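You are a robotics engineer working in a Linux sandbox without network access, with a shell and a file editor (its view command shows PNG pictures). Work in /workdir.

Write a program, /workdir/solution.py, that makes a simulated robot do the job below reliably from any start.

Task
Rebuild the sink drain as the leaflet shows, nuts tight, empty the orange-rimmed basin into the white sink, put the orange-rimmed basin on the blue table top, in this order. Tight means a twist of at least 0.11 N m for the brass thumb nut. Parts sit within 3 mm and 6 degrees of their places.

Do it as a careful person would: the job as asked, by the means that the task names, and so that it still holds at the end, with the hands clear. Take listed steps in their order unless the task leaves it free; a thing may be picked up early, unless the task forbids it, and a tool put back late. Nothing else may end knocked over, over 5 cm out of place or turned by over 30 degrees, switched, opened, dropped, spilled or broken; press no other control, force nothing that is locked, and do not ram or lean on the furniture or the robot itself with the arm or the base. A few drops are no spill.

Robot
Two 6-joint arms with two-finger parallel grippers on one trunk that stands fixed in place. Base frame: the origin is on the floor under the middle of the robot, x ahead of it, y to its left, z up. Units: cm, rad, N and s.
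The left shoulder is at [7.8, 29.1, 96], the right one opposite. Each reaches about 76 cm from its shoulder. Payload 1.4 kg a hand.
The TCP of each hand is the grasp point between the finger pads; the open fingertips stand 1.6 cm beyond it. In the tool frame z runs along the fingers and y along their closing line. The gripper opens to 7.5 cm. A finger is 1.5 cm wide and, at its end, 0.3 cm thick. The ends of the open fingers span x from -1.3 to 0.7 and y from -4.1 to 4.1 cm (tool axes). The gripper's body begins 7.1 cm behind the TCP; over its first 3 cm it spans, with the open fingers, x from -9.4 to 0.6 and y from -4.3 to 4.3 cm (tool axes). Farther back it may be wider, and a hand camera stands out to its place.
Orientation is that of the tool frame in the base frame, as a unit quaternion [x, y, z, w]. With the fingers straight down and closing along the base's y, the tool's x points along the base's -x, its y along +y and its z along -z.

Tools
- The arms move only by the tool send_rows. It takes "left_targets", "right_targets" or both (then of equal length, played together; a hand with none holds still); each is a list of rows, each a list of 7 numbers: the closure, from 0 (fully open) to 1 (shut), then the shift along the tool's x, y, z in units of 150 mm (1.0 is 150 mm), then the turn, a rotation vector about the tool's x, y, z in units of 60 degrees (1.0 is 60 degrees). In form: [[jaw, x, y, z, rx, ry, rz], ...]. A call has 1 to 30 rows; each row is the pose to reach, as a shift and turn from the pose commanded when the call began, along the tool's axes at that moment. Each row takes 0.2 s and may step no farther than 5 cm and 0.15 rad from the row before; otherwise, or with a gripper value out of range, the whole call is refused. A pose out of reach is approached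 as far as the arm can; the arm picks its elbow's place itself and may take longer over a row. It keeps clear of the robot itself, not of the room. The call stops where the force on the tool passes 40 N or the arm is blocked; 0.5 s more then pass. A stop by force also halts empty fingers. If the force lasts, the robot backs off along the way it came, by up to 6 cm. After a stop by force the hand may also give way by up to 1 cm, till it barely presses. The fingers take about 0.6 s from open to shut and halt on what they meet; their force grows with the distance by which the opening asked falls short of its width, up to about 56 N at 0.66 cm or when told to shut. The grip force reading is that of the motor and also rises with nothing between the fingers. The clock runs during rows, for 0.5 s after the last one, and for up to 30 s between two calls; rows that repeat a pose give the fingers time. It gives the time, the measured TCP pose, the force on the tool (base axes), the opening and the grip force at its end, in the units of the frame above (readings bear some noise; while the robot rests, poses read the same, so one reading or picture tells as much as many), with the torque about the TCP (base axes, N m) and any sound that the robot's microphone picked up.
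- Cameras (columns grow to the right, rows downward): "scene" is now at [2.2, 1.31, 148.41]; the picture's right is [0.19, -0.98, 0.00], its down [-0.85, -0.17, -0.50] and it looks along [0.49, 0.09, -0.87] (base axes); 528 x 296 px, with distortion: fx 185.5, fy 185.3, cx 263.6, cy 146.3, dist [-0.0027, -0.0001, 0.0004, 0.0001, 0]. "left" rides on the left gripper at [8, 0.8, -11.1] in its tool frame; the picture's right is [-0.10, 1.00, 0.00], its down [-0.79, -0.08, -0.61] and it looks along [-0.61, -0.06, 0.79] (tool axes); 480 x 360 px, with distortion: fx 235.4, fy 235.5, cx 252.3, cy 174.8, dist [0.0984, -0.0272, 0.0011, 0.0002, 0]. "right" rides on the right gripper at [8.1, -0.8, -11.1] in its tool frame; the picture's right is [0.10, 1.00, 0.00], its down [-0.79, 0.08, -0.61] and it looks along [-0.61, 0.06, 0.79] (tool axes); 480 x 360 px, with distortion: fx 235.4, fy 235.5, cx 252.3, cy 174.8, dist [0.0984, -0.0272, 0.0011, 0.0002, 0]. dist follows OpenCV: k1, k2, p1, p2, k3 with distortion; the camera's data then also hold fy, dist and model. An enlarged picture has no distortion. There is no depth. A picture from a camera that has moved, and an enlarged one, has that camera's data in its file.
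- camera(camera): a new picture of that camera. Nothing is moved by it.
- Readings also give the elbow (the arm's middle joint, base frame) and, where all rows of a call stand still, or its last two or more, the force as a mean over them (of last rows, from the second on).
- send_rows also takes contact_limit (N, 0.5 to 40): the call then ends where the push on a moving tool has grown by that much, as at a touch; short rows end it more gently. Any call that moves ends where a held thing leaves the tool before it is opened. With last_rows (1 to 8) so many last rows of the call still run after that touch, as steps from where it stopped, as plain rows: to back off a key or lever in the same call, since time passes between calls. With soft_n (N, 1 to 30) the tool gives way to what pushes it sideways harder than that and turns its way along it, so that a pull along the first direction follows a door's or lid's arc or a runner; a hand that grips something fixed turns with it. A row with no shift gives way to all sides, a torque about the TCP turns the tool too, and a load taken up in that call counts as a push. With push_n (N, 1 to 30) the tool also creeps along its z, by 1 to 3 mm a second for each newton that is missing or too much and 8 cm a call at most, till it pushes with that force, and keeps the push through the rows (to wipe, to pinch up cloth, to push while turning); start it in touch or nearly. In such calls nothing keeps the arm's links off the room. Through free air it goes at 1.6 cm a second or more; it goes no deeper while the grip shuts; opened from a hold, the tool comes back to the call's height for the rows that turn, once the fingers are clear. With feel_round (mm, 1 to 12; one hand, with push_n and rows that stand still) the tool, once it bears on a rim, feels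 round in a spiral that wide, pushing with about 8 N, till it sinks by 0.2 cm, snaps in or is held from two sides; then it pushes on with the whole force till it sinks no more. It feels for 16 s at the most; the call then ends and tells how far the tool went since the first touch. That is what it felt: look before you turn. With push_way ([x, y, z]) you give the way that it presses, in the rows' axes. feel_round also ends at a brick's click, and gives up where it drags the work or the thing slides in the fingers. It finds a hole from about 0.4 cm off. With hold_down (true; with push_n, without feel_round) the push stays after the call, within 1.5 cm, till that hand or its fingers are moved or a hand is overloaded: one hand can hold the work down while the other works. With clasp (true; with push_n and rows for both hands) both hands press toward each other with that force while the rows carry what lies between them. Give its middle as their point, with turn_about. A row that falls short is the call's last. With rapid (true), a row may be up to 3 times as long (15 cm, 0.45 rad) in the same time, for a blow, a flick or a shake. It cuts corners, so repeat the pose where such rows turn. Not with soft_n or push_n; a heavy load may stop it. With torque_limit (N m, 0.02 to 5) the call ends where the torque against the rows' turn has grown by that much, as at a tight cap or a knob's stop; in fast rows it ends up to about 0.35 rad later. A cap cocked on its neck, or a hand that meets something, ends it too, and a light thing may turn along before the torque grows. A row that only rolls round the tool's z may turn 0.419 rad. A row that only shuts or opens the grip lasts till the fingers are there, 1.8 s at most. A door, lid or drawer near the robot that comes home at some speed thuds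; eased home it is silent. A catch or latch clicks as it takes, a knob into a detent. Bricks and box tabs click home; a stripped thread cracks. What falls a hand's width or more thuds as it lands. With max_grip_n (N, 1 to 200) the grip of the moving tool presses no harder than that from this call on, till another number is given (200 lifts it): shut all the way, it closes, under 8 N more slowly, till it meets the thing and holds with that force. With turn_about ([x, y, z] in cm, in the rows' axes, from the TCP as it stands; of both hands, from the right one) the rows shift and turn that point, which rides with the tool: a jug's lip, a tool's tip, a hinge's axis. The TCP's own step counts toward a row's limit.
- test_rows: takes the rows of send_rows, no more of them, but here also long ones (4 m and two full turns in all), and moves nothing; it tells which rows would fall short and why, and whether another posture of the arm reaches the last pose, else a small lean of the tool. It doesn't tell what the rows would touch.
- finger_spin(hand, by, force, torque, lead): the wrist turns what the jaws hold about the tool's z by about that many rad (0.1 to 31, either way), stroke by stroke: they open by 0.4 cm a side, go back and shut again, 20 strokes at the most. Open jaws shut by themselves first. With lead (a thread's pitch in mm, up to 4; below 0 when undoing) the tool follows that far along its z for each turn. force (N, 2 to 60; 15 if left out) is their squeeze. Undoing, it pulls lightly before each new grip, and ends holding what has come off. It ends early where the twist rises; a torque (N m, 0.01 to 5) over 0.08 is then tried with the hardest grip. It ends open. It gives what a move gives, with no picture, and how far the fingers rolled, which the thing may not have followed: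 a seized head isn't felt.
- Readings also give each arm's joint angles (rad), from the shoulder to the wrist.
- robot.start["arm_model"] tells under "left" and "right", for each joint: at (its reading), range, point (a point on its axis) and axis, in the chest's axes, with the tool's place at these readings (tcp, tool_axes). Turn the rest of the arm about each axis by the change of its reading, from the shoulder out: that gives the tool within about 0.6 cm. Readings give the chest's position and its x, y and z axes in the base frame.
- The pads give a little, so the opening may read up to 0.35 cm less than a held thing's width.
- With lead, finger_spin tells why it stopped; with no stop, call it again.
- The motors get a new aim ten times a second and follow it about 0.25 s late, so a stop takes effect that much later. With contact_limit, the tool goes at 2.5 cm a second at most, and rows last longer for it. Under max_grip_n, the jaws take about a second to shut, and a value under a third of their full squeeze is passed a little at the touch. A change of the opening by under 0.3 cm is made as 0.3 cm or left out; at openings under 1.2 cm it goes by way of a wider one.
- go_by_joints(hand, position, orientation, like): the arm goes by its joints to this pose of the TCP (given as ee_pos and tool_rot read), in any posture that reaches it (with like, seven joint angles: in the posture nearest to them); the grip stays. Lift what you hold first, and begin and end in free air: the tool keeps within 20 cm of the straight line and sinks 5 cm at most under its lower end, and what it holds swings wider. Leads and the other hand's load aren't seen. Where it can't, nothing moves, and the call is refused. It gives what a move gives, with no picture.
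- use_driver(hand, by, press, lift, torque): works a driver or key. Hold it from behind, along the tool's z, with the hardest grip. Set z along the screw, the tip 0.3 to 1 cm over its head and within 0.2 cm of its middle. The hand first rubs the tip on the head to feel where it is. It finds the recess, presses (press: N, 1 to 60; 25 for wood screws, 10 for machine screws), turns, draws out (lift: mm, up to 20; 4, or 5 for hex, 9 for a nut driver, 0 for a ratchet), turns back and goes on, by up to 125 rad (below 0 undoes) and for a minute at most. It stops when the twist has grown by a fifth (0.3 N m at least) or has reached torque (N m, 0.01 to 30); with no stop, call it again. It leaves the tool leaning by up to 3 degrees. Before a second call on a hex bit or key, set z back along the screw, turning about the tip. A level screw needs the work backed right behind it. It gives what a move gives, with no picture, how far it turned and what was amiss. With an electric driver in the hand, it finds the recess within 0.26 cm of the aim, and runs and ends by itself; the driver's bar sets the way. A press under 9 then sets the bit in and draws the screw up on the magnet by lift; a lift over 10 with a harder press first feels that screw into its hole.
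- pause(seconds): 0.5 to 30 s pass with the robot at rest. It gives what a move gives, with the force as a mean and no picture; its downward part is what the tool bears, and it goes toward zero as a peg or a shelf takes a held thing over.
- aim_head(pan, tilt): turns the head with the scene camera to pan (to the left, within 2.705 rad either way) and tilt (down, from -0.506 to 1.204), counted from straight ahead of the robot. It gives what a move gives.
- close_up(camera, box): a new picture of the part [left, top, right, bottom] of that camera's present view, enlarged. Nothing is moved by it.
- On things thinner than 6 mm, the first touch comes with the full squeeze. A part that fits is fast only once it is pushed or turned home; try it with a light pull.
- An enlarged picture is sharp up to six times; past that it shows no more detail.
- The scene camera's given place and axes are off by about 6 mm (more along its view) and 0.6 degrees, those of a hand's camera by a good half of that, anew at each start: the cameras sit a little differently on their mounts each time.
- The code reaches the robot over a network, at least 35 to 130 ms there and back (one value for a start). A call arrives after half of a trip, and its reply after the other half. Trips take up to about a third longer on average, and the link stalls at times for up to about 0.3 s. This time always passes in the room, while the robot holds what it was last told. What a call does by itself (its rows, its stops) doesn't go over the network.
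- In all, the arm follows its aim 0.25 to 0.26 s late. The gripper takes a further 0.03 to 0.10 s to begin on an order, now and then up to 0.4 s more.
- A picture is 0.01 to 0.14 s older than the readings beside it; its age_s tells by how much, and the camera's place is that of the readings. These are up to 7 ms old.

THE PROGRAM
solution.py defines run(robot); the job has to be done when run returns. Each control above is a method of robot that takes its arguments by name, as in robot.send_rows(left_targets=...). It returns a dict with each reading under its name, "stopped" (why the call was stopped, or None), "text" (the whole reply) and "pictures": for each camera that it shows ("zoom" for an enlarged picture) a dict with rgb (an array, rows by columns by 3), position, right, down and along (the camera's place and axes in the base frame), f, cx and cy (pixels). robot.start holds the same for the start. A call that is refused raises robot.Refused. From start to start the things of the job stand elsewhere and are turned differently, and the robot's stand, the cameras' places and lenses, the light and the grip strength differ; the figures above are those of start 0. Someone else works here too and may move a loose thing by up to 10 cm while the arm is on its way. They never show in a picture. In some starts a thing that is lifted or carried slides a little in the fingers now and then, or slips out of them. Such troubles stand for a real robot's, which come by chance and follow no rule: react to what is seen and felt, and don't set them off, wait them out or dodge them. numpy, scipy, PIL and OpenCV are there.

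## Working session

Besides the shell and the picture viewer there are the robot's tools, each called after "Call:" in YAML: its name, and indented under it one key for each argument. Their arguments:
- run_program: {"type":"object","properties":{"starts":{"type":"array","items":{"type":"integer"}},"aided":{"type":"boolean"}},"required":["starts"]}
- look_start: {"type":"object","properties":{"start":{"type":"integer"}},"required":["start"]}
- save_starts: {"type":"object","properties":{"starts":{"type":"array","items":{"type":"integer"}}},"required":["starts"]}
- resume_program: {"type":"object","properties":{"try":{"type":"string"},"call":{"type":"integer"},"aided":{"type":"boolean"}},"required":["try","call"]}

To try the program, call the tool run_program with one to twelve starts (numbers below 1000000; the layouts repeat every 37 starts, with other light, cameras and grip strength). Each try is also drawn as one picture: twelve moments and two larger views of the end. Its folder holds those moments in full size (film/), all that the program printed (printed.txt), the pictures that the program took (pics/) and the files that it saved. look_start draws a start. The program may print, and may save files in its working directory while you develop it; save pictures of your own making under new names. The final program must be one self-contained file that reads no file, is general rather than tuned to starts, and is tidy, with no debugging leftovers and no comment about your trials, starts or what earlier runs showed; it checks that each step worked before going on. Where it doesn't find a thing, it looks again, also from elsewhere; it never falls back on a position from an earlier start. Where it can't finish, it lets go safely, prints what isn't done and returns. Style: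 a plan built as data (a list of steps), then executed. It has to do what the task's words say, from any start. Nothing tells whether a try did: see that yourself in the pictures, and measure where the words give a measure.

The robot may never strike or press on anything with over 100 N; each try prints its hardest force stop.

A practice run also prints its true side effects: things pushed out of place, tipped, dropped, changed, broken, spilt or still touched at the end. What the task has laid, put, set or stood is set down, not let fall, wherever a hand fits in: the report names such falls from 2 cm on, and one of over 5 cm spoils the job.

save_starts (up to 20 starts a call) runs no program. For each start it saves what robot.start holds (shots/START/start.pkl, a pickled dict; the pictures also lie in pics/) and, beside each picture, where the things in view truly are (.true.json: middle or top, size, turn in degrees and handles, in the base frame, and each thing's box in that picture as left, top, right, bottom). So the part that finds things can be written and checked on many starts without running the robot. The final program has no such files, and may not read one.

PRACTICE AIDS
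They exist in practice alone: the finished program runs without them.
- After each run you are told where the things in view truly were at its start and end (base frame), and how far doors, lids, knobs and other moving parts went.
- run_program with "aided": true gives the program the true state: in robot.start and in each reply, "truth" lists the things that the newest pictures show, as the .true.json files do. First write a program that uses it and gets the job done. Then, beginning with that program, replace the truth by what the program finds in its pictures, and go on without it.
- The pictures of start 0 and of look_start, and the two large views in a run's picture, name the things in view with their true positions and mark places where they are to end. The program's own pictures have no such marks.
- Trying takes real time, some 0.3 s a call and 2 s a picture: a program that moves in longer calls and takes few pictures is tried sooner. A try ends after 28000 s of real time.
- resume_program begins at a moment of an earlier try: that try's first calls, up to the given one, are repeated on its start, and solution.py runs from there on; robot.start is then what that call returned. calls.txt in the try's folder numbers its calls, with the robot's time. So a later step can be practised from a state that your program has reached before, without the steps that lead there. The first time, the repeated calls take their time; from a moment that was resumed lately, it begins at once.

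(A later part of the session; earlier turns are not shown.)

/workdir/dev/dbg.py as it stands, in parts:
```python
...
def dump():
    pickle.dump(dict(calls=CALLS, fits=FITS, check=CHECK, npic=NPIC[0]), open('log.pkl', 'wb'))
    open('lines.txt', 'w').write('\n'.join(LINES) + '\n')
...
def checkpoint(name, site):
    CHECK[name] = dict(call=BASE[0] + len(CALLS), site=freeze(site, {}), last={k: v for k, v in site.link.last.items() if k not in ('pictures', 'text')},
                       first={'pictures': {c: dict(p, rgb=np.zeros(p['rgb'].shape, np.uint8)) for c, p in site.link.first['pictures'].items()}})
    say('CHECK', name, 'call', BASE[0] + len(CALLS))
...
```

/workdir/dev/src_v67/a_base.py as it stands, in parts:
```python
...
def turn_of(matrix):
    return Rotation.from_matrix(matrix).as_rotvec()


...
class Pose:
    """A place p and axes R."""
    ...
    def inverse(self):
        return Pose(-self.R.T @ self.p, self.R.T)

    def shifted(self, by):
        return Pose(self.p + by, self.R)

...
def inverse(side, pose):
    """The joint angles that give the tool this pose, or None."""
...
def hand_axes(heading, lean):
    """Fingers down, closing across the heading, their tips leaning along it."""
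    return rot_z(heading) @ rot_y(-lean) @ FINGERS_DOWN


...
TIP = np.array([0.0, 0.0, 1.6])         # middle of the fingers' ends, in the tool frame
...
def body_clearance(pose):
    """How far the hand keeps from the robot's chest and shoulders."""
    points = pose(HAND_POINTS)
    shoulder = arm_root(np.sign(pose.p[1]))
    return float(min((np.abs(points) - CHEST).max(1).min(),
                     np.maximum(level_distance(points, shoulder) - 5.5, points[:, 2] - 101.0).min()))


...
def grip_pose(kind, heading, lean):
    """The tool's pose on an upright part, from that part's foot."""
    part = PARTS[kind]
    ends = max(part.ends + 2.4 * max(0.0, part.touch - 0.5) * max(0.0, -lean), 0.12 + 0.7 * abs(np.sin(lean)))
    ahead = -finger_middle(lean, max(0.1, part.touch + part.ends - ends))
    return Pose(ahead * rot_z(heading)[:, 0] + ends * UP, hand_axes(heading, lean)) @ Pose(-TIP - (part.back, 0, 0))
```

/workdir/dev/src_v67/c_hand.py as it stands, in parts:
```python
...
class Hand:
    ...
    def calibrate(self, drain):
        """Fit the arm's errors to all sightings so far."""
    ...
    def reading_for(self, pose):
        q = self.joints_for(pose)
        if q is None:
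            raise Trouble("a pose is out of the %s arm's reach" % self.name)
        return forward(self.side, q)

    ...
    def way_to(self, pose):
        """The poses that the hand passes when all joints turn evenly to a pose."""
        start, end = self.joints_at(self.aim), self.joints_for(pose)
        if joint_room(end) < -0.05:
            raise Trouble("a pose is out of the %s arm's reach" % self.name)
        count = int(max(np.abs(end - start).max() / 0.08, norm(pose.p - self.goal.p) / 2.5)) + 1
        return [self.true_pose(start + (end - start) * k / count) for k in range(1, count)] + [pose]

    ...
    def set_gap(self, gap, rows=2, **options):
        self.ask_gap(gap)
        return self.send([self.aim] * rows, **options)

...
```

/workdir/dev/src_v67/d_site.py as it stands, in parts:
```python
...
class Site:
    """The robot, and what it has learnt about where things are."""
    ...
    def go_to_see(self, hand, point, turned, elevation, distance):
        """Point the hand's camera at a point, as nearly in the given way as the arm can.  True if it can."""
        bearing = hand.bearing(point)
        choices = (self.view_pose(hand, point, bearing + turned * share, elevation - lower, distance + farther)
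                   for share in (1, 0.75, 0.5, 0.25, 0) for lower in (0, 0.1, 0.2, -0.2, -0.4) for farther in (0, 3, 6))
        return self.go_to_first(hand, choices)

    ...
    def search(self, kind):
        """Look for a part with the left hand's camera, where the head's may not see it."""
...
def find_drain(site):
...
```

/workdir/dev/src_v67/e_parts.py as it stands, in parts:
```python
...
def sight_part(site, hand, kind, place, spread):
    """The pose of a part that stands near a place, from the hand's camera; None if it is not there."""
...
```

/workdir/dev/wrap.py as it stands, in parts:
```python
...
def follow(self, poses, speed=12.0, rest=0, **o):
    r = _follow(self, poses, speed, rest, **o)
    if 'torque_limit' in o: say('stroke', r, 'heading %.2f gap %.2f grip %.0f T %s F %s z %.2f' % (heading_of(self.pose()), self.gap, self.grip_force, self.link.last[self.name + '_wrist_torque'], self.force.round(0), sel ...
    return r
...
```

```bash
cd /workdir/dev; grep -ln "test_rows" *.py; cat $(grep -ln "test_rows" *.py | tail -1) | head -60; cat dbg.py | head -80; cat build.sh; cat s4.py s8.py
```

```text
t12.py
t20.py

import pickle, re
def run(robot):
    site = Site(robot); out = []
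    for h in site.hands.values(): site.park(h)
    h = site.hands['left']; h.set_gap(1.0, rows=4)
    for y, hds in ((33.0, (1.9, 1.57, 1.0, 0.0, -1.0, -1.57)), (14.0, (0.0, -1.0, -1.57, -1.9, -2.3, -2.7))):
      for hd in hds:
        h.follow(h.way_to(Pose([27, y, 88], hand_axes(hd, 0.0)) @ Pose(-TIP)), 20.0)
        for lean in (0.5, 0.35, 0.0):
            for x in (19.0, 20.5, 22.0):
                R = hand_axes(hd, lean)
                zs = np.arange(88.0, 73.9, -0.5)
                poses = [Pose([x + (6 if z == 88 else 0), y, z], R) @ Pose(-TIP) for z in zs]
                if joint_room(inverse(1, poses[-1])) < 0: continue
                rows = [[h.closure] + np.r_[s.p / 15, turn_of(s.R) * 3 / np.pi].tolist() for s in (h.command.inverse() @ p for p in poses)]
                try: t = robot.test_rows(left_targets=rows)['text']
                except robot.Refused as e: t = 'REFUSED %s' % e
                out.append((x, y, hd, lean, t))
    pickle.dump(out, open('probe.pkl', 'wb'))
    print(len(out))

# ================= development wrapper (not part of the final program)
import pickle, time, traceback, copy
np.set_printoptions(precision=2, suppress=True, linewidth=220)
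CALLS, FITS, NPIC, CHECK = [], [], [3], {}
Hand.force = property(lambda h: np.array(h.link.last[h.name + '_force'], float))
Hand.grip_force = property(lambda h: float(h.link.last[h.name + '_grasp_force']))
_call = Link.call
def call(self, control, **a):
    r = _call(self, control, **a)
    for p in r.get('pictures', {}).values():
        p['index'] = NPIC[0]; NPIC[0] += 1
    extra = [l for l in r['text'].split('\n') if not l.startswith(('left_', 'right_', 'chest', 'head', 'clock')) and 'joints allow' not in l and not (l.startswith('stops so far') and ';' not in l)] if 'left_ee_pos' in r else []
    CALLS.append((control, a, {k: v for k, v in r.items() if k not in ('pictures',)}))
    if extra: say('  >>', control, '; '.join(extra)[:260])
    return r
Link.call = call
def clock(): return next((c[2]['clock'] for c in CALLS[::-1] if 'clock' in c[2]), 0)
LINES = []
def say(*a, loud=False):
    line = '[%d %.0fs p%d] ' % (len(CALLS), clock(), NPIC[0] - 1) + ' '.join(str(x) if not isinstance(x, float) else '%.2f' % x for x in a)
    LINES.append(line)
    if loud or LOUD: print(line)
LOUD = False
_vinit = View.__init__
def vinit(self, picture, white=None):
    _vinit(self, picture, white); self.index = picture.get('index')
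View.__init__ = vinit
_bal = View.balance
def bal(self, white): _bal(self, white); self.white = white
View.balance = bal
def pack(x):
    if isinstance(x, Pose): return ('Pose', x.p, x.R)
    return x
def meta(view): return {k: pack(v) for k, v in view.__dict__.items() if k not in ('raw', 'image')}
_fit = fit
def fit(view, kind, guess, spread, tilt=0.02, mask=None, pivot=None, rims=None):
    f = _fit(view, kind, guess, spread, tilt, mask, pivot); f.error = 0
    FITS.append(dict(view=meta(view), kind=kind, guess=pack(guess), spread=spread, tilt=tilt, rims=rims and [tuple(r.__dict__.values()) for r in rims], pose=pack(f.pose), support=f.support, seen=f.seen, error=f.error, call=len(CALLS)))
    LINES.append('      fit#%d p%s %s at %s d %s tilt %s sup %.2f seen %.2f err %.2f' % (len(FITS) - 1, view.index, kind, f.pose.p, f.pose.p - guess.p, np.degrees(f.pose.axis[:2]).round(1), f.support, f.seen, f.error))
    return f
def truth(link):
    T = {}
    for t in CALLS[-1][2].get('truth', []) if CALLS else link.first.get('truth', []):
        n = t['name'].split()[-1]
        T[n + '2' if n in T else n] = t
    return T
def tr(link, n):
    t = truth(link).get(n)
    return None if t is None else (t['centre'], t['yaw'], t['tilt'])
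def dump():
    pickle.dump(dict(calls=CALLS, fits=FITS, check=CHECK, npic=NPIC[0]), open('log.pkl', 'wb'))
    open('lines.txt', 'w').write('\n'.join(LINES) + '\n')
import base64, zlib
def freeze(x, memo):
    if isinstance(x, Link): return ('@link',)
    if type(x).__module__ == Pose.__module__ and not isinstance(x, type):
        if id(x) in memo: return ('@ref', id(x))
        memo[id(x)] = x
        return ('@obj', id(x), type(x).__name__, {k: freeze(v, memo) for k, v in x.__dict__.items()})
    if isinstance(x, dict): return {k: freeze(v, memo) for k, v in x.items()}
    if isinstance(x, list): return [freeze(v, memo) for v in x]
    if isinstance(x, tuple): return ('@tuple', [freeze(v, memo) for v in x])
    return x
def thaw(x, link, memo):
    if isinstance(x, tuple):
        if x[0] == '@link': return link
        if x[0] == '@ref': return memo[x[1]]
        if x[0] == '@tuple': return tuple(thaw(v, link, memo) for v in x[1])
        o = memo[x[1]] = object.__new__(globals()[x[2]]); o.__dict__.update({k: thaw(v, link, memo) for k, v in x[3].items()}); return o
    if isinstance(x, dict): return {k: thaw(v, link, memo) for k, v in x.items()}
    if isinstance(x, list): return [thaw(v, link, memo) for v in x]
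    return x
BASE = [0]
def checkpoint(name, site):
    CHECK[name] = dict(call=BASE[0] + len(CALLS), site=freeze(site, {}), last={k: v for k, v in site.link.last.items() if k not in ('pictures', 'text')},
                       first={'pictures': {c: dict(p, rgb=np.zeros(p['rgb'].shape, np.uint8)) for c, p in site.link.first['pictures'].items()}})
    say('CHECK', name, 'call', BASE[0] + len(CALLS))
STATE = None
def resumed(robot):
#!/bin/bash
# build.sh [extra files]: src/*.py + extras -> solution.py ; src only -> dev/prog.py (importable)
cd /workdir/dev; cat src/*.py > prog.py; cat prog.py "$@" > /workdir/solution.py; python3 -m py_compile /workdir/solution.py
_clear = clear_hands
def clear_hands(site):
    _clear(site); site.enlarged(drum(site.drain, 25.0, 10.0))
PLAN[-1] = (PLAN[-1][0], clear_hands, ())
logged('draw_nearer', True); logged('next_stroke'); logged('sight_aslant')
SITE = [None]
_dn = draw_nearer
def draw_nearer(site, *a):
    SITE[0] = site
    try: return _dn(site, *a)
    finally: SITE[0] = None
_f2 = Hand.follow
def follow2(self, poses, speed=12.0, rest=0, **o):
    r = _f2(self, poses, speed, rest, **o)
    if SITE[0] is not None and speed == 2.0:
        say('DRAG', r, 'tip', self.pose()(TIP), 'want', poses[-1](TIP), 'F', self.force, tt())
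        self.look(drum(self.pose()(TIP), 3.0, 2.0))
    return r
Hand.follow = follow2
```

```bash
cd /workdir/dev; sed -n 80,140p dbg.py; cat wrap.py | head -70; sed -n 596,645p src/e_parts.py
```

```text
def resumed(robot):
    c = pickle.loads(zlib.decompress(base64.b64decode(STATE))); link = Link(robot); link.first = dict(c['first'], truth=robot.start.get('truth', []))
    link.last = robot.start if 'left_ee_pos' in robot.start else c['last']; BASE[0] = c['call']
    return thaw(c['site'], link, {})

# ---- logging wrappers
def short(x):
    if isinstance(x, Site): return ''
    if isinstance(x, Hand): return x.name[0].upper()
    if isinstance(x, View): return 'p%s' % x.index
    if isinstance(x, Pose): return 'P%s t%.2f' % (x.p, x.tilt)
    if isinstance(x, float): return '%.2f' % x
    if isinstance(x, (tuple, list)): return '(' + ' '.join(short(v) for v in x[:6]) + ')'
    if callable(x): return 'f'
    return str(x)
CUR = ['']
def tt():
    t = truth(None) if CALLS else {}
    return ' '.join('%s%s y%s t%s' % (n, np.array(t[n]['centre']), t[n]['yaw'], t[n]['tilt']) for n in t if n.rstrip('2') == CUR[0])
def logged(name, before=False):
    f = globals()[name]
    def g(*a, **k):
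        if before: say('>', name, *[short(x) for x in a])
        t = time.process_time(); r = f(*a, **k); t = time.process_time() - t
        say('<', name, *([] if before else [short(x) for x in a]), '=', short(r), '(%.1fs)' % t if t > 1 else '', tt())
        return r
    globals()[name] = g
for _n in 'roll_ball nudge_in take lower_in let_go set_aside lower_to grip_basin set_basin_down'.split(): logged(_n, True)
for _n in 'best_hand sight_part sight_drain sight_in_drain best_stroke plan_pour find_basin find_studs find_holes'.split(): logged(_n)
def _tinit(self, *a):
    Exception.__init__(self, *a); say('TROUBLE', *a, tt())
Trouble.__init__ = _tinit
def method(cls, name, text):
    f = getattr(cls, name)
    def g(self, *a, **k):
        r = f(self, *a, **k); say(name, text(self, r, *a), tt()); return r
    setattr(cls, name, g)
def heldtxt(h): return '' if h.load is None else 'held %s ax%s' % ((h.pose() @ h.held).p, np.degrees((h.pose() @ h.held).axis[:2]).round(1))
method(Hand, 'creep', lambda h, r, *a: '%s tip %s miss %s F %s gap %.2f %s' % (h.name[0], h.pose()(TIP), r, h.force.round(0), h.gap, heldtxt(h)))
_carry = carry
def carry(site, poses, *a):
    r = _carry(site, poses, *a); h = site.hands['right']; want = poses[-1] @ h.held.inverse()
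    say('carry', r, 'n%d miss %s %.3f lag %.1f F %s gap %.2f w %.1f %s' % (len(poses), want.p - h.pose().p, norm(turn_of(want.R @ h.pose().R.T)), norm(h.command.p - h.reading().p), h.force.round(0), h.gap, site.water, heldtxt(h)), tt()); return r
method(Hand, 'set_gap', lambda h, r, *a: '%s %.2f -> %.2f %.0fN' % (h.name[0], a[0], h.gap, h.grip_force))
method(Hand, 'calibrate', lambda h, r, *a: '%s n%d %s %s' % (h.name[0], len(h.sightings), np.degrees(h.errors[:6]).round(1), h.errors[6:9]))
method(Hand, 'find_tips', lambda h, r, *a: '%s %s' % (r, h.tip_in_camera is not None and h.mount(h.tip_in_camera)))
_sbh = sight_basin_held
def sight_basin_held(hand):
    try: _sbh(hand)
    finally: f = FITS[-1]; say('sight_basin_held sup %.2f seen %.2f swing %s tilt %.1f' % (f['support'], f['seen'], np.degrees(turn_of(rim_grip().R @ hand.held.R)).round(1), np.degrees((hand.pose() @ hand.held).tilt)), tt())
method(Site, 'survey', lambda s, r, *a: ' '.join('%s%s' % (k, p[:2].round(1)) for k, p in s.loose) + ' basin %s' % s.basin)
_sh = sight_held
def sight_held(hand, view):
    old = hand.held; r = _sh(hand, view); say('sight_held', r, 'p%s moved %s' % (view.index, hand.held.p - old.p), heldtxt(hand), 'yaw %.1f' % np.degrees((hand.pose() @ hand.held).yaw), tt()); return r
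_follow = Hand.follow
def follow(self, poses, speed=12.0, rest=0, **o):
    r = _follow(self, poses, speed, rest, **o)
    if 'torque_limit' in o: say('stroke', r, 'heading %.2f gap %.2f grip %.0f T %s F %s z %.2f' % (heading_of(self.pose()), self.gap, self.grip_force, self.link.last[self.name + '_wrist_torque'], self.force.round(0), self.pose()(TIP)[2]), tt())
    return r
Hand.follow = follow
STEPS = None
BY_START = {}
EE = {0: (29.26, 16.11, 101.19), 1: (25.6, 47.2, 101.08), 2: (26.57, 45.55, 101.03), 3: (22.43, 49.99, 101.08), 4: (26.43, 46.28, 101.13), 5: (27.91, 43.58, 100.97), 6: (29.14, 16.3, 101.2), 7: (29.29, 16.16, 101.21), 8: (30.39, 13.89, 101.24), 9: (26.51, 6.74, 101.23), 10: (19.71, 52.44, 101.11), 11: (25.96, 46.25, 100.84), 12: (22.08, 49.94, 101.27), 13: (32.97, 31.69, 101.21), 14: (32.52, 22.45, 101.18), 15: (26.34, 45.67, 100.9), 16: (27.18, 44.62, 101.02), 17: (29.65, 15.38, 101.21), 18: (31.72, 23.6, 101.22), 19: (25.73, 9.0, 101.22)}
STATE_NAME = None
def run(robot):
    try:
        site = Site(robot) if STATE is None else resumed(robot)
        steps = BY_START.get(min(EE, key=lambda k: norm(np.array(EE[k]) - robot.start['left_ee_pos'])), STEPS) if STATE is None else STEPS
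        if isinstance(steps, tuple): steps, opts = steps; globals().update(opts)
        first = 0 if STATE is None else int(STATE_NAME)
        for k, (name, step, arguments) in enumerate(PLAN):
            if k < first or steps is not None and k not in steps: continue
            checkpoint(str(k), site); say('=====', name)
            CUR[0] = arguments[0] if step is put_in else 'basin' if 'basin' in name else ''
        return sight_in_drain(site, site.go_above(seat), kind, offset)
    hand = site.hands["left" if seat[1] > 0 else "right"]
    for way in ((0.0, 1.0, 23.0), (0.6 * hand.side, 0.95, 23.0)):
        if not is_seated(kind, off) and site.go_to_see(hand, seat, *way):
            off = sight_in_drain(site, hand, kind, offset) or off
    return off


def seat_held(site, hand, offset, regrip):
    """Put the held part in and check how it sits, or set it aside for another grip."""
    kind, target = hand.load, site.drain + offset
    holds = ball_holds(hand.held) if kind == "ball" else [hand.held]
    (cost, heading, last), held = min(((way_in(site, hand, kind, h, target), h) for h in holds), key=lambda way: way[0])
    if cost >= NEVER or regrip:
        set_aside(site, hand, target)
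        raise Trouble("the %s needs another grip" % kind)
    hand.held = held
    lower_in(site, hand, offset, heading, last)
    let_go(site, hand, FLOOR_Z + 6.0)
    if kind != "ball" and not is_seated(kind, sight_in_drain(site, hand, kind, offset)):
        raise Trouble("the %s is not seated" % kind)


def take_up(site, kind, offset, doubt):
    """Get a part into a hand, and give that hand; None if the part, being in doubt, is found to be seated."""
    site.survey()
    off = look_into_drain(site, kind, offset) if doubt and site.misses(kind) else None
    if is_seated(kind, off):
        return None
    if off is not None and kind in ("funnel", "sieve") and level_distance(off.p, 0.0) < 1.2 and off.p[2] < 1.8:
        nudge_in(site, kind, off)
        raise Trouble("the %s hangs in the drain" % kind)
    if off is not None:
        site.loose.append((kind, site.drain + offset + PARTS[kind].seat * UP + off.p))
    if not any(other == kind for other, _ in site.loose):
        site.search(kind)
    choices = [(too_far(foot), level_distance(foot, site.drain), k)
               for k, (other, foot) in enumerate(site.loose) if other == kind]
    if not choices:
        raise Trouble("the %s was not found" % kind)
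    index = min(choices)[-1]
    if askew(site, kind, site.loose[index][1]):
        set_aside(site, take(site, kind, index, None), site.drain + offset)
        index = len(site.loose) - 1
    return take(site, kind, index, site.drain + offset)


def put_in(site, kind, offset=MIDDLE, finish=None):
    """Fetch a part, seat it at an offset from the drain's middle and finish the work on it; try again if need be."""
    hand, tries = None, 0
```

```bash
cd /workdir/dev; sed -n 70,90p wrap.py; cat > t21.py <<'EOF'

def run(robot):
    out = []
    try:
        site = Site(robot); find_drain(site); calibrate(site, 'left'); checkpoint('cal', site)
        h = site.hands['left']
        print('drain', site.drain, 'errors', h.errors[:9], 'loose', [(k, p.round(1)) for k, p in site.loose if k == 'nut'])
        site.loose = [x for x in site.loose if x[0] != 'nut']
        site.search('nut'); checkpoint('seen', site)
        print('found', [(k, p.round(2)) for k, p in site.loose if k == 'nut'])
        site.go_to_see(h, np.array([19., 32, 74]), -0.2, 1.3, 24.0)
        foot = min((p for k, p in site.loose if k == 'nut'), key=lambda p: p[0])
        seen = sight_part(site, h, 'nut', Pose(foot), 1.0)
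        if seen is not None:
            print('sighted', seen.p, 'reading tip', h.reading_for(grip_pose('nut', 0.15, -0.35).shifted(seen.p))(TIP))
        h.set_gap(3.2, rows=3)
        for hd in (0.15, -0.3, 0.6):
            h.follow(h.way_to(Pose([27, 32, 88], hand_axes(hd, -0.2)) @ Pose(-TIP)), 20.0)
            for lean in (-0.25, -0.35, -0.5):
                for z in (74.6, 77.0, 79.5):
                    xs = np.r_[24, 21, np.arange(19.5, 14.5, -0.2)]
                    poses = [Pose([x, 31.8, z], hand_axes(hd, lean)) @ Pose(-TIP) for x in xs]
                    rows = [[h.closure] + np.r_[s.p / 15, turn_of(s.R) * 3 / np.pi].tolist() for s in (h.command.inverse() @ p for p in poses)]
                    try: t = robot.test_rows(left_targets=rows)['text']
                    except robot.Refused as e: t = 'REFUSED %s' % e
                    out.append((hd, lean, z, t))
    finally:
        pickle.dump(out, open('probe.pkl', 'wb')); dump()
EOF
./build.sh dbg.py wrap.py t21.py
```

```text
            CUR[0] = arguments[0] if step is put_in else 'basin' if 'basin' in name else ''
            try: step(site, *arguments)
            except Trouble as trouble:
                say('FAILED', name, trouble, loud=True); dump(); give_up(site); return
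            dump()
        say('DONE', loud=True)
    except Exception:
        say(traceback.format_exc()[-900:], loud=True)
    finally: dump()
```

Call:
run_program:
  starts: [36,73,110]
  aided: true

```text
start 36: the program ran to its end; ended at 66 s after 61 calls; force stops 0; side effects: none; picture: runs/069_start36/film.png
truly, at the start (base frame, cm): teal trap cup middle [23.5, 48.6, 76.0], turned -136.0 degrees; orange float ball middle [20.3, 27.7, 75.1], turned 178.0 degrees; black seal ring middle [38.7, 52.8, 74.4], turned -164.0 degrees; blue dip funnel middle [56.2, 27.1, 75.7], turned 178.0 degrees; yellow hair sieve middle [39.6, 22.2, 74.7], turned -126.0 degrees; cream drain grate middle [41.7, 35.8, 75.1], turned 96.0 degrees; brass thumb nut middle [49.5, 41.7, 74.7], turned 0.0 degrees; orange-rimmed basin middle [43.4, -41.1, 79.8], turned 163.0 degrees; blue table top top [52.9, 0.0, 74.0], turned -90.0 degrees; grey ball rest middle [25.9, 33.0, 74.2], turned -90.0 degrees
truly, at the end (base frame, cm): teal trap cup middle [23.5, 48.6, 76.0], turned -136.0 degrees; orange float ball middle [20.3, 27.7, 75.1], turned 178.0 degrees; black seal ring middle [38.7, 52.8, 74.4], turned -164.0 degrees; blue dip funnel middle [56.2, 27.1, 75.7], turned 178.0 degrees; yellow hair sieve middle [39.6, 22.2, 74.7], turned -126.0 degrees; cream drain grate middle [41.7, 35.8, 75.1], turned 96.0 degrees; brass thumb nut middle [49.5, 41.7, 74.7], turned 0.0 degrees; brass thumb nut middle [17.9, 31.8, 74.7], turned -2.0 degrees; orange-rimmed basin middle [43.4, -41.1, 79.8], turned 163.0 degrees; blue table top top [52.9, 0.0, 74.0], turned -90.0 degrees; grey ball rest middle [25.9, 33.0, 74.2], turned -90.0 degrees; drain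 leaflet middle [72.6, 37.4, 87.3], turned -88.0 degrees
drain [41.16 -0.43 67.  ] errors [-0.   -0.    0.01 -0.02  0.01 -0.04 -1.   -0.74  0.6 ] loose [('nut', array([49. , 41.9, 74. ]))]
found [('nut', array([16.98, 31.6 , 74.  ]))]
sighted [16.59 31.59 74.44] reading tip [17.07 31.86 74.69]

start 73: the program ran to its end; ended at 61 s after 61 calls; force stops 0; side effects: none; picture: runs/069_start73/film.png
truly, at the start (base frame, cm): teal trap cup middle [23.5, 48.6, 76.0], turned -136.0 degrees; orange float ball middle [20.3, 27.7, 75.1], turned 178.0 degrees; black seal ring middle [38.7, 52.8, 74.4], turned -164.0 degrees; blue dip funnel middle [56.2, 27.1, 75.7], turned 178.0 degrees; yellow hair sieve middle [39.6, 22.2, 74.7], turned -126.0 degrees; cream drain grate middle [41.7, 35.8, 75.1], turned 96.0 degrees; brass thumb nut middle [49.5, 41.7, 74.7], turned 0.0 degrees; orange-rimmed basin middle [43.4, -41.1, 79.8], turned 163.0 degrees; blue table top top [52.9, 0.0, 74.0], turned -90.0 degrees; grey ball rest middle [25.9, 33.0, 74.2], turned -90.0 degrees
truly, at the end (base frame, cm): teal trap cup middle [23.5, 48.6, 76.0], turned -136.0 degrees; orange float ball middle [20.3, 27.7, 75.1], turned 178.0 degrees; black seal ring middle [38.7, 52.8, 74.4], turned -164.0 degrees; blue dip funnel middle [56.2, 27.1, 75.7], turned 178.0 degrees; yellow hair sieve middle [39.6, 22.2, 74.7], turned -126.0 degrees; cream drain grate middle [41.7, 35.8, 75.1], turned 96.0 degrees; brass thumb nut middle [49.5, 41.7, 74.7], turned 0.0 degrees; brass thumb nut middle [17.9, 31.8, 74.7], turned -2.0 degrees; orange-rimmed basin middle [43.4, -41.1, 79.8], turned 163.0 degrees; blue table top top [52.9, 0.0, 74.0], turned -90.0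 degrees; grey ball rest middle [25.9, 33.0, 74.2], turned -90.0 degrees
drain [42.43 -0.64 67.  ] errors [-0.01 -0.    0.01 -0.02  0.01 -0.05  0.23 -1.04  0.59] loose [('nut', array([50.2, 40.8, 74. ]))]
found [('nut', array([18.06, 31.43, 74.  ]))]
sighted [17.75 31.31 74.64] reading tip [17.02 31.86 74.89]

start 110: the program ran to its end; ended at 62 s after 61 calls; force stops 0; side effects: none; picture: runs/069_start110/film.png
truly, at the start (base frame, cm): teal trap cup middle [23.5, 48.6, 76.0], turned -136.0 degrees; orange float ball middle [20.3, 27.7, 75.1], turned 178.0 degrees; black seal ring middle [38.7, 52.8, 74.4], turned -164.0 degrees; blue dip funnel middle [56.2, 27.1, 75.7], turned 178.0 degrees; yellow hair sieve middle [39.6, 22.2, 74.7], turned -126.0 degrees; cream drain grate middle [41.7, 35.8, 75.1], turned 96.0 degrees; brass thumb nut middle [49.5, 41.7, 74.7], turned 0.0 degrees; orange-rimmed basin middle [43.4, -41.1, 79.8], turned 163.0 degrees; blue table top top [52.9, 0.0, 74.0], turned -90.0 degrees; grey ball rest middle [25.9, 33.0, 74.2], turned -90.0 degrees
truly, at the end (base frame, cm): teal trap cup middle [23.5, 48.6, 76.0], turned -136.0 degrees; orange float ball middle [20.3, 27.7, 75.1], turned 178.0 degrees; black seal ring middle [38.7, 52.8, 74.4], turned -164.0 degrees; blue dip funnel middle [56.2, 27.1, 75.7], turned 178.0 degrees; yellow hair sieve middle [39.6, 22.2, 74.7], turned -126.0 degrees; cream drain grate middle [41.7, 35.8, 75.1], turned 96.0 degrees; brass thumb nut middle [49.5, 41.7, 74.7], turned 0.0 degrees; brass thumb nut middle [17.9, 31.8, 74.7], turned -2.0 degrees; orange-rimmed basin middle [43.4, -41.1, 79.8], turned 163.0 degrees; blue table top top [52.9, 0.0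, 74.0], turned -90.0 degrees; grey ball rest middle [25.9, 33.0, 74.2], turned -90.0 degrees
drain [42.79  0.09 67.  ] errors [-0.01 -0.    0.01 -0.02  0.   -0.05  0.62 -0.16  0.5 ] loose [('nut', array([51.3, 42.4, 74. ]))]
found [('nut', array([18.61, 32.05, 74.  ]))]
sighted [18.27 32.12 74.59] reading tip [17.06 31.79 74.95]
```

```bash
cd /workdir/dev; python3 - <<'EOF'
import pickle,re
import numpy as np
xs = np.r_[24, 21, np.arange(19.5, 14.5, -0.2)]
o=pickle.load(open('/workdir/runs/069_start36/probe.pkl','rb'))
print(o[1][3][:900])
from prog import *
for hd,lean,z,t in o:
    m=re.search(r'[Rr]ows? (\d+)',t)
    ok=[x for x in np.arange(19.5,14.5,-0.05) if body_clearance(Pose([x,31.8,z],hand_axes(hd,lean))@Pose(-TIP))>0]
    print(hd,lean,z,'first short x', xs[int(m.group(1))-1].round(2) if m else None,'model zero at',round(min(ok),2) if ok else None, t[:150].replace('\n',' '))
EOF
```

```text
left hand would fall short: row 12, 13, 14, 15, 16, 17, 18, 19, 20, 21, 22, 23, 24, 25, 26, 27 (row 12: the arm would meet the robot's body; short by 0.6 cm and 0.0 rad; no clear posture reaches the last pose from here)
0.15 -0.25 74.6 first short x 15.9 model zero at 17.45 left hand would fall short: row 21, 22, 23, 24, 25, 26, 27 (row 21: the arm would meet the robot's body; short by 0.5 cm and 0.0 rad; no clear posture
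0.15 -0.25 77.0 first short x 17.7 model zero at 17.45 left hand would fall short: row 12, 13, 14, 15, 16, 17, 18, 19, 20, 21, 22, 23, 24, 25, 26, 27 (row 12: the arm would meet the robot's body; short by 
0.15 -0.25 79.5 first short x 18.7 model zero at 17.45 left hand would fall short: row 7, 8, 9, 10, 11, 12, 13, 14, 15, 16, 17, 18, 19, 20, 21, 22, 23, 24, 25, 26, 27 (row 7: the arm would meet the robot's
0.15 -0.35 74.6 first short x 15.5 model zero at 17.15 left hand would fall short: row 23, 24, 25, 26, 27 (row 23: the arm would meet the robot's body; short by 0.4 cm and 0.0 rad; no clear posture reaches
0.15 -0.35 77.0 first short x 16.5 model zero at 17.15 left hand would fall short: row 18, 19, 20, 21, 22, 23, 24, 25, 26, 27 (row 18: the arm would meet the robot's body; short by 0.4 cm and 0.0 rad; no c
0.15 -0.35 79.5 first short x 17.3 model zero at 17.15 left hand would fall short: row 14, 15, 16, 17, 18, 19, 20, 21, 22, 23, 24, 25, 26, 27 (row 14: the arm would meet the robot's body; short by 0.3 cm a
0.15 -0.5 74.6 first short x 14.7 model zero at 17.05 left hand would fall short: row 27 (row 27: the arm would meet the robot's body; short by 0.3 cm and 0.0 rad; no clear posture reaches the last pose f
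0.15 -0.5 77.0 first short x 15.9 model zero at 17.05 left hand would fall short: row 21, 22, 23, 24, 25, 26, 27 (row 21: the arm would meet the robot's body; short by 0.4 cm and 0.0 rad; no clear posture
0.15 -0.5 79.5 first short x 16.9 model zero at 17.05 left hand would fall short: row 16, 17, 18, 19, 20, 21, 22, 23, 24, 25, 26, 27 (row 16: the arm would meet the robot's body; short by 0.5 cm and 0.0 r
-0.3 -0.25 74.6 first short x 16.5 model zero at 17.7 left hand would fall short: row 18, 19, 20, 21, 22, 23, 24, 25, 26, 27 (row 18: the arm would meet the robot's body; short by 0.4 cm and 0.0 rad; no c
-0.3 -0.25 77.0 first short x 16.9 model zero at 17.7 left hand would fall short: row 16, 17, 18, 19, 20, 21, 22, 23, 24, 25, 26, 27 (row 16: the arm would meet the robot's body; short by 0.3 cm and 0.0 r
-0.3 -0.25 79.5 first short x 17.3 model zero at 17.7 left hand would fall short: row 14, 15, 16, 17, 18, 19, 20, 21, 22, 23, 24, 25, 26, 27 (row 14: the arm would meet the robot's body; short by 0.4 cm a
-0.3 -0.35 74.6 first short x 15.9 model zero at 17.55 left hand would fall short: row 21, 22, 23, 24, 25, 26, 27 (row 21: the arm would meet the robot's body; short by 0.5 cm and 0.0 rad; no clear posture
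-0.3 -0.35 77.0 first short x 16.5 model zero at 17.55 left hand would fall short: row 18, 19, 20, 21, 22, 23, 24, 25, 26, 27 (row 18: the arm would meet the robot's body; short by 0.5 cm and 0.0 rad; no c
-0.3 -0.35 79.5 first short x 17.3 model zero at 17.55 left hand would fall short: row 14, 15, 16, 17, 18, 19, 20, 21, 22, 23, 24, 25, 26, 27 (row 14: the arm would meet the robot's body; short by 0.4 cm a
-0.3 -0.5 74.6 first short x 15.3 model zero at 17.5 left hand would fall short: row 24, 25, 26, 27 (row 24: the arm would meet the robot's body; short by 0.3 cm and 0.0 rad; no clear posture reaches the
-0.3 -0.5 77.0 first short x 16.1 model zero at 17.5 left hand would fall short: row 20, 21, 22, 23, 24, 25, 26, 27 (row 20: the arm would meet the robot's body; short by 0.4 cm and 0.0 rad; no clear pos
-0.3 -0.5 79.5 first short x 17.3 model zero at 17.5 left hand would fall short: row 14, 15, 16, 17, 18, 19, 20, 21, 22, 23, 24, 25, 26, 27 (row 14: the arm would meet the robot's body; short by 0.4 cm a
0.6 -0.25 74.6 first short x 17.5 model zero at 18.9 left hand would fall short: row 13, 14, 15, 16, 17, 18, 19, 20, 21, 22, 23, 24, 25, 26, 27 (row 13: the arm would meet the robot's body; short by 0.4 
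0.6 -0.25 77.0 first short x 17.7 model zero at 18.9 left hand would fall short: row 12, 13, 14, 15, 16, 17, 18, 19, 20, 21, 22, 23, 24, 25, 26, 27 (row 12: the arm would meet the robot's body; short by 
0.6 -0.25 79.5 first short x 18.5 model zero at 18.05 left hand would fall short: row 8, 9, 10, 11, 12, 13, 14, 15, 16, 17, 18, 19, 20, 21, 22, 23, 24, 25, 26, 27 (row 8: the arm would meet the robot's bo
0.6 -0.35 74.6 first short x 17.1 model zero at 18.25 left hand would fall short: row 15, 16, 17, 18, 19, 20, 21, 22, 23, 24, 25, 26, 27 (row 15: the arm would meet the robot's body; short by 0.3 cm and 0
0.6 -0.35 77.0 first short x 17.1 model zero at 18.25 left hand would fall short: row 15, 16, 17, 18, 19, 20, 21, 22, 23, 24, 25, 26, 27 (row 15: the arm would meet the robot's body; short by 0.5 cm and 0
0.6 -0.35 79.5 first short x 17.7 model zero at 18.0 left hand would fall short: row 12, 13, 14, 15, 16, 17, 18, 19, 20, 21, 22, 23, 24, 25, 26, 27 (row 12: the arm would meet the robot's body; short by 
0.6 -0.5 74.6 first short x 16.3 model zero at 17.95 left hand would fall short: row 19, 20, 21, 22, 23, 24, 25, 26, 27 (row 19: the arm would meet the robot's body; short by 0.5 cm and 0.0 rad; no clear
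0.6 -0.5 77.0 first short x 16.9 model zero at 17.95 left hand would fall short: row 16, 17, 18, 19, 20, 21, 22, 23, 24, 25, 26, 27 (row 16: the arm would meet the robot's body; short by 0.4 cm and 0.0 r
0.6 -0.5 79.5 first short x 17.5 model zero at 17.95 left hand would fall short: row 13, 14, 15, 16, 17, 18, 19, 20, 21, 22, 23, 24, 25, 26, 27 (row 13: the arm would meet the robot's body; short by 0.5 
```

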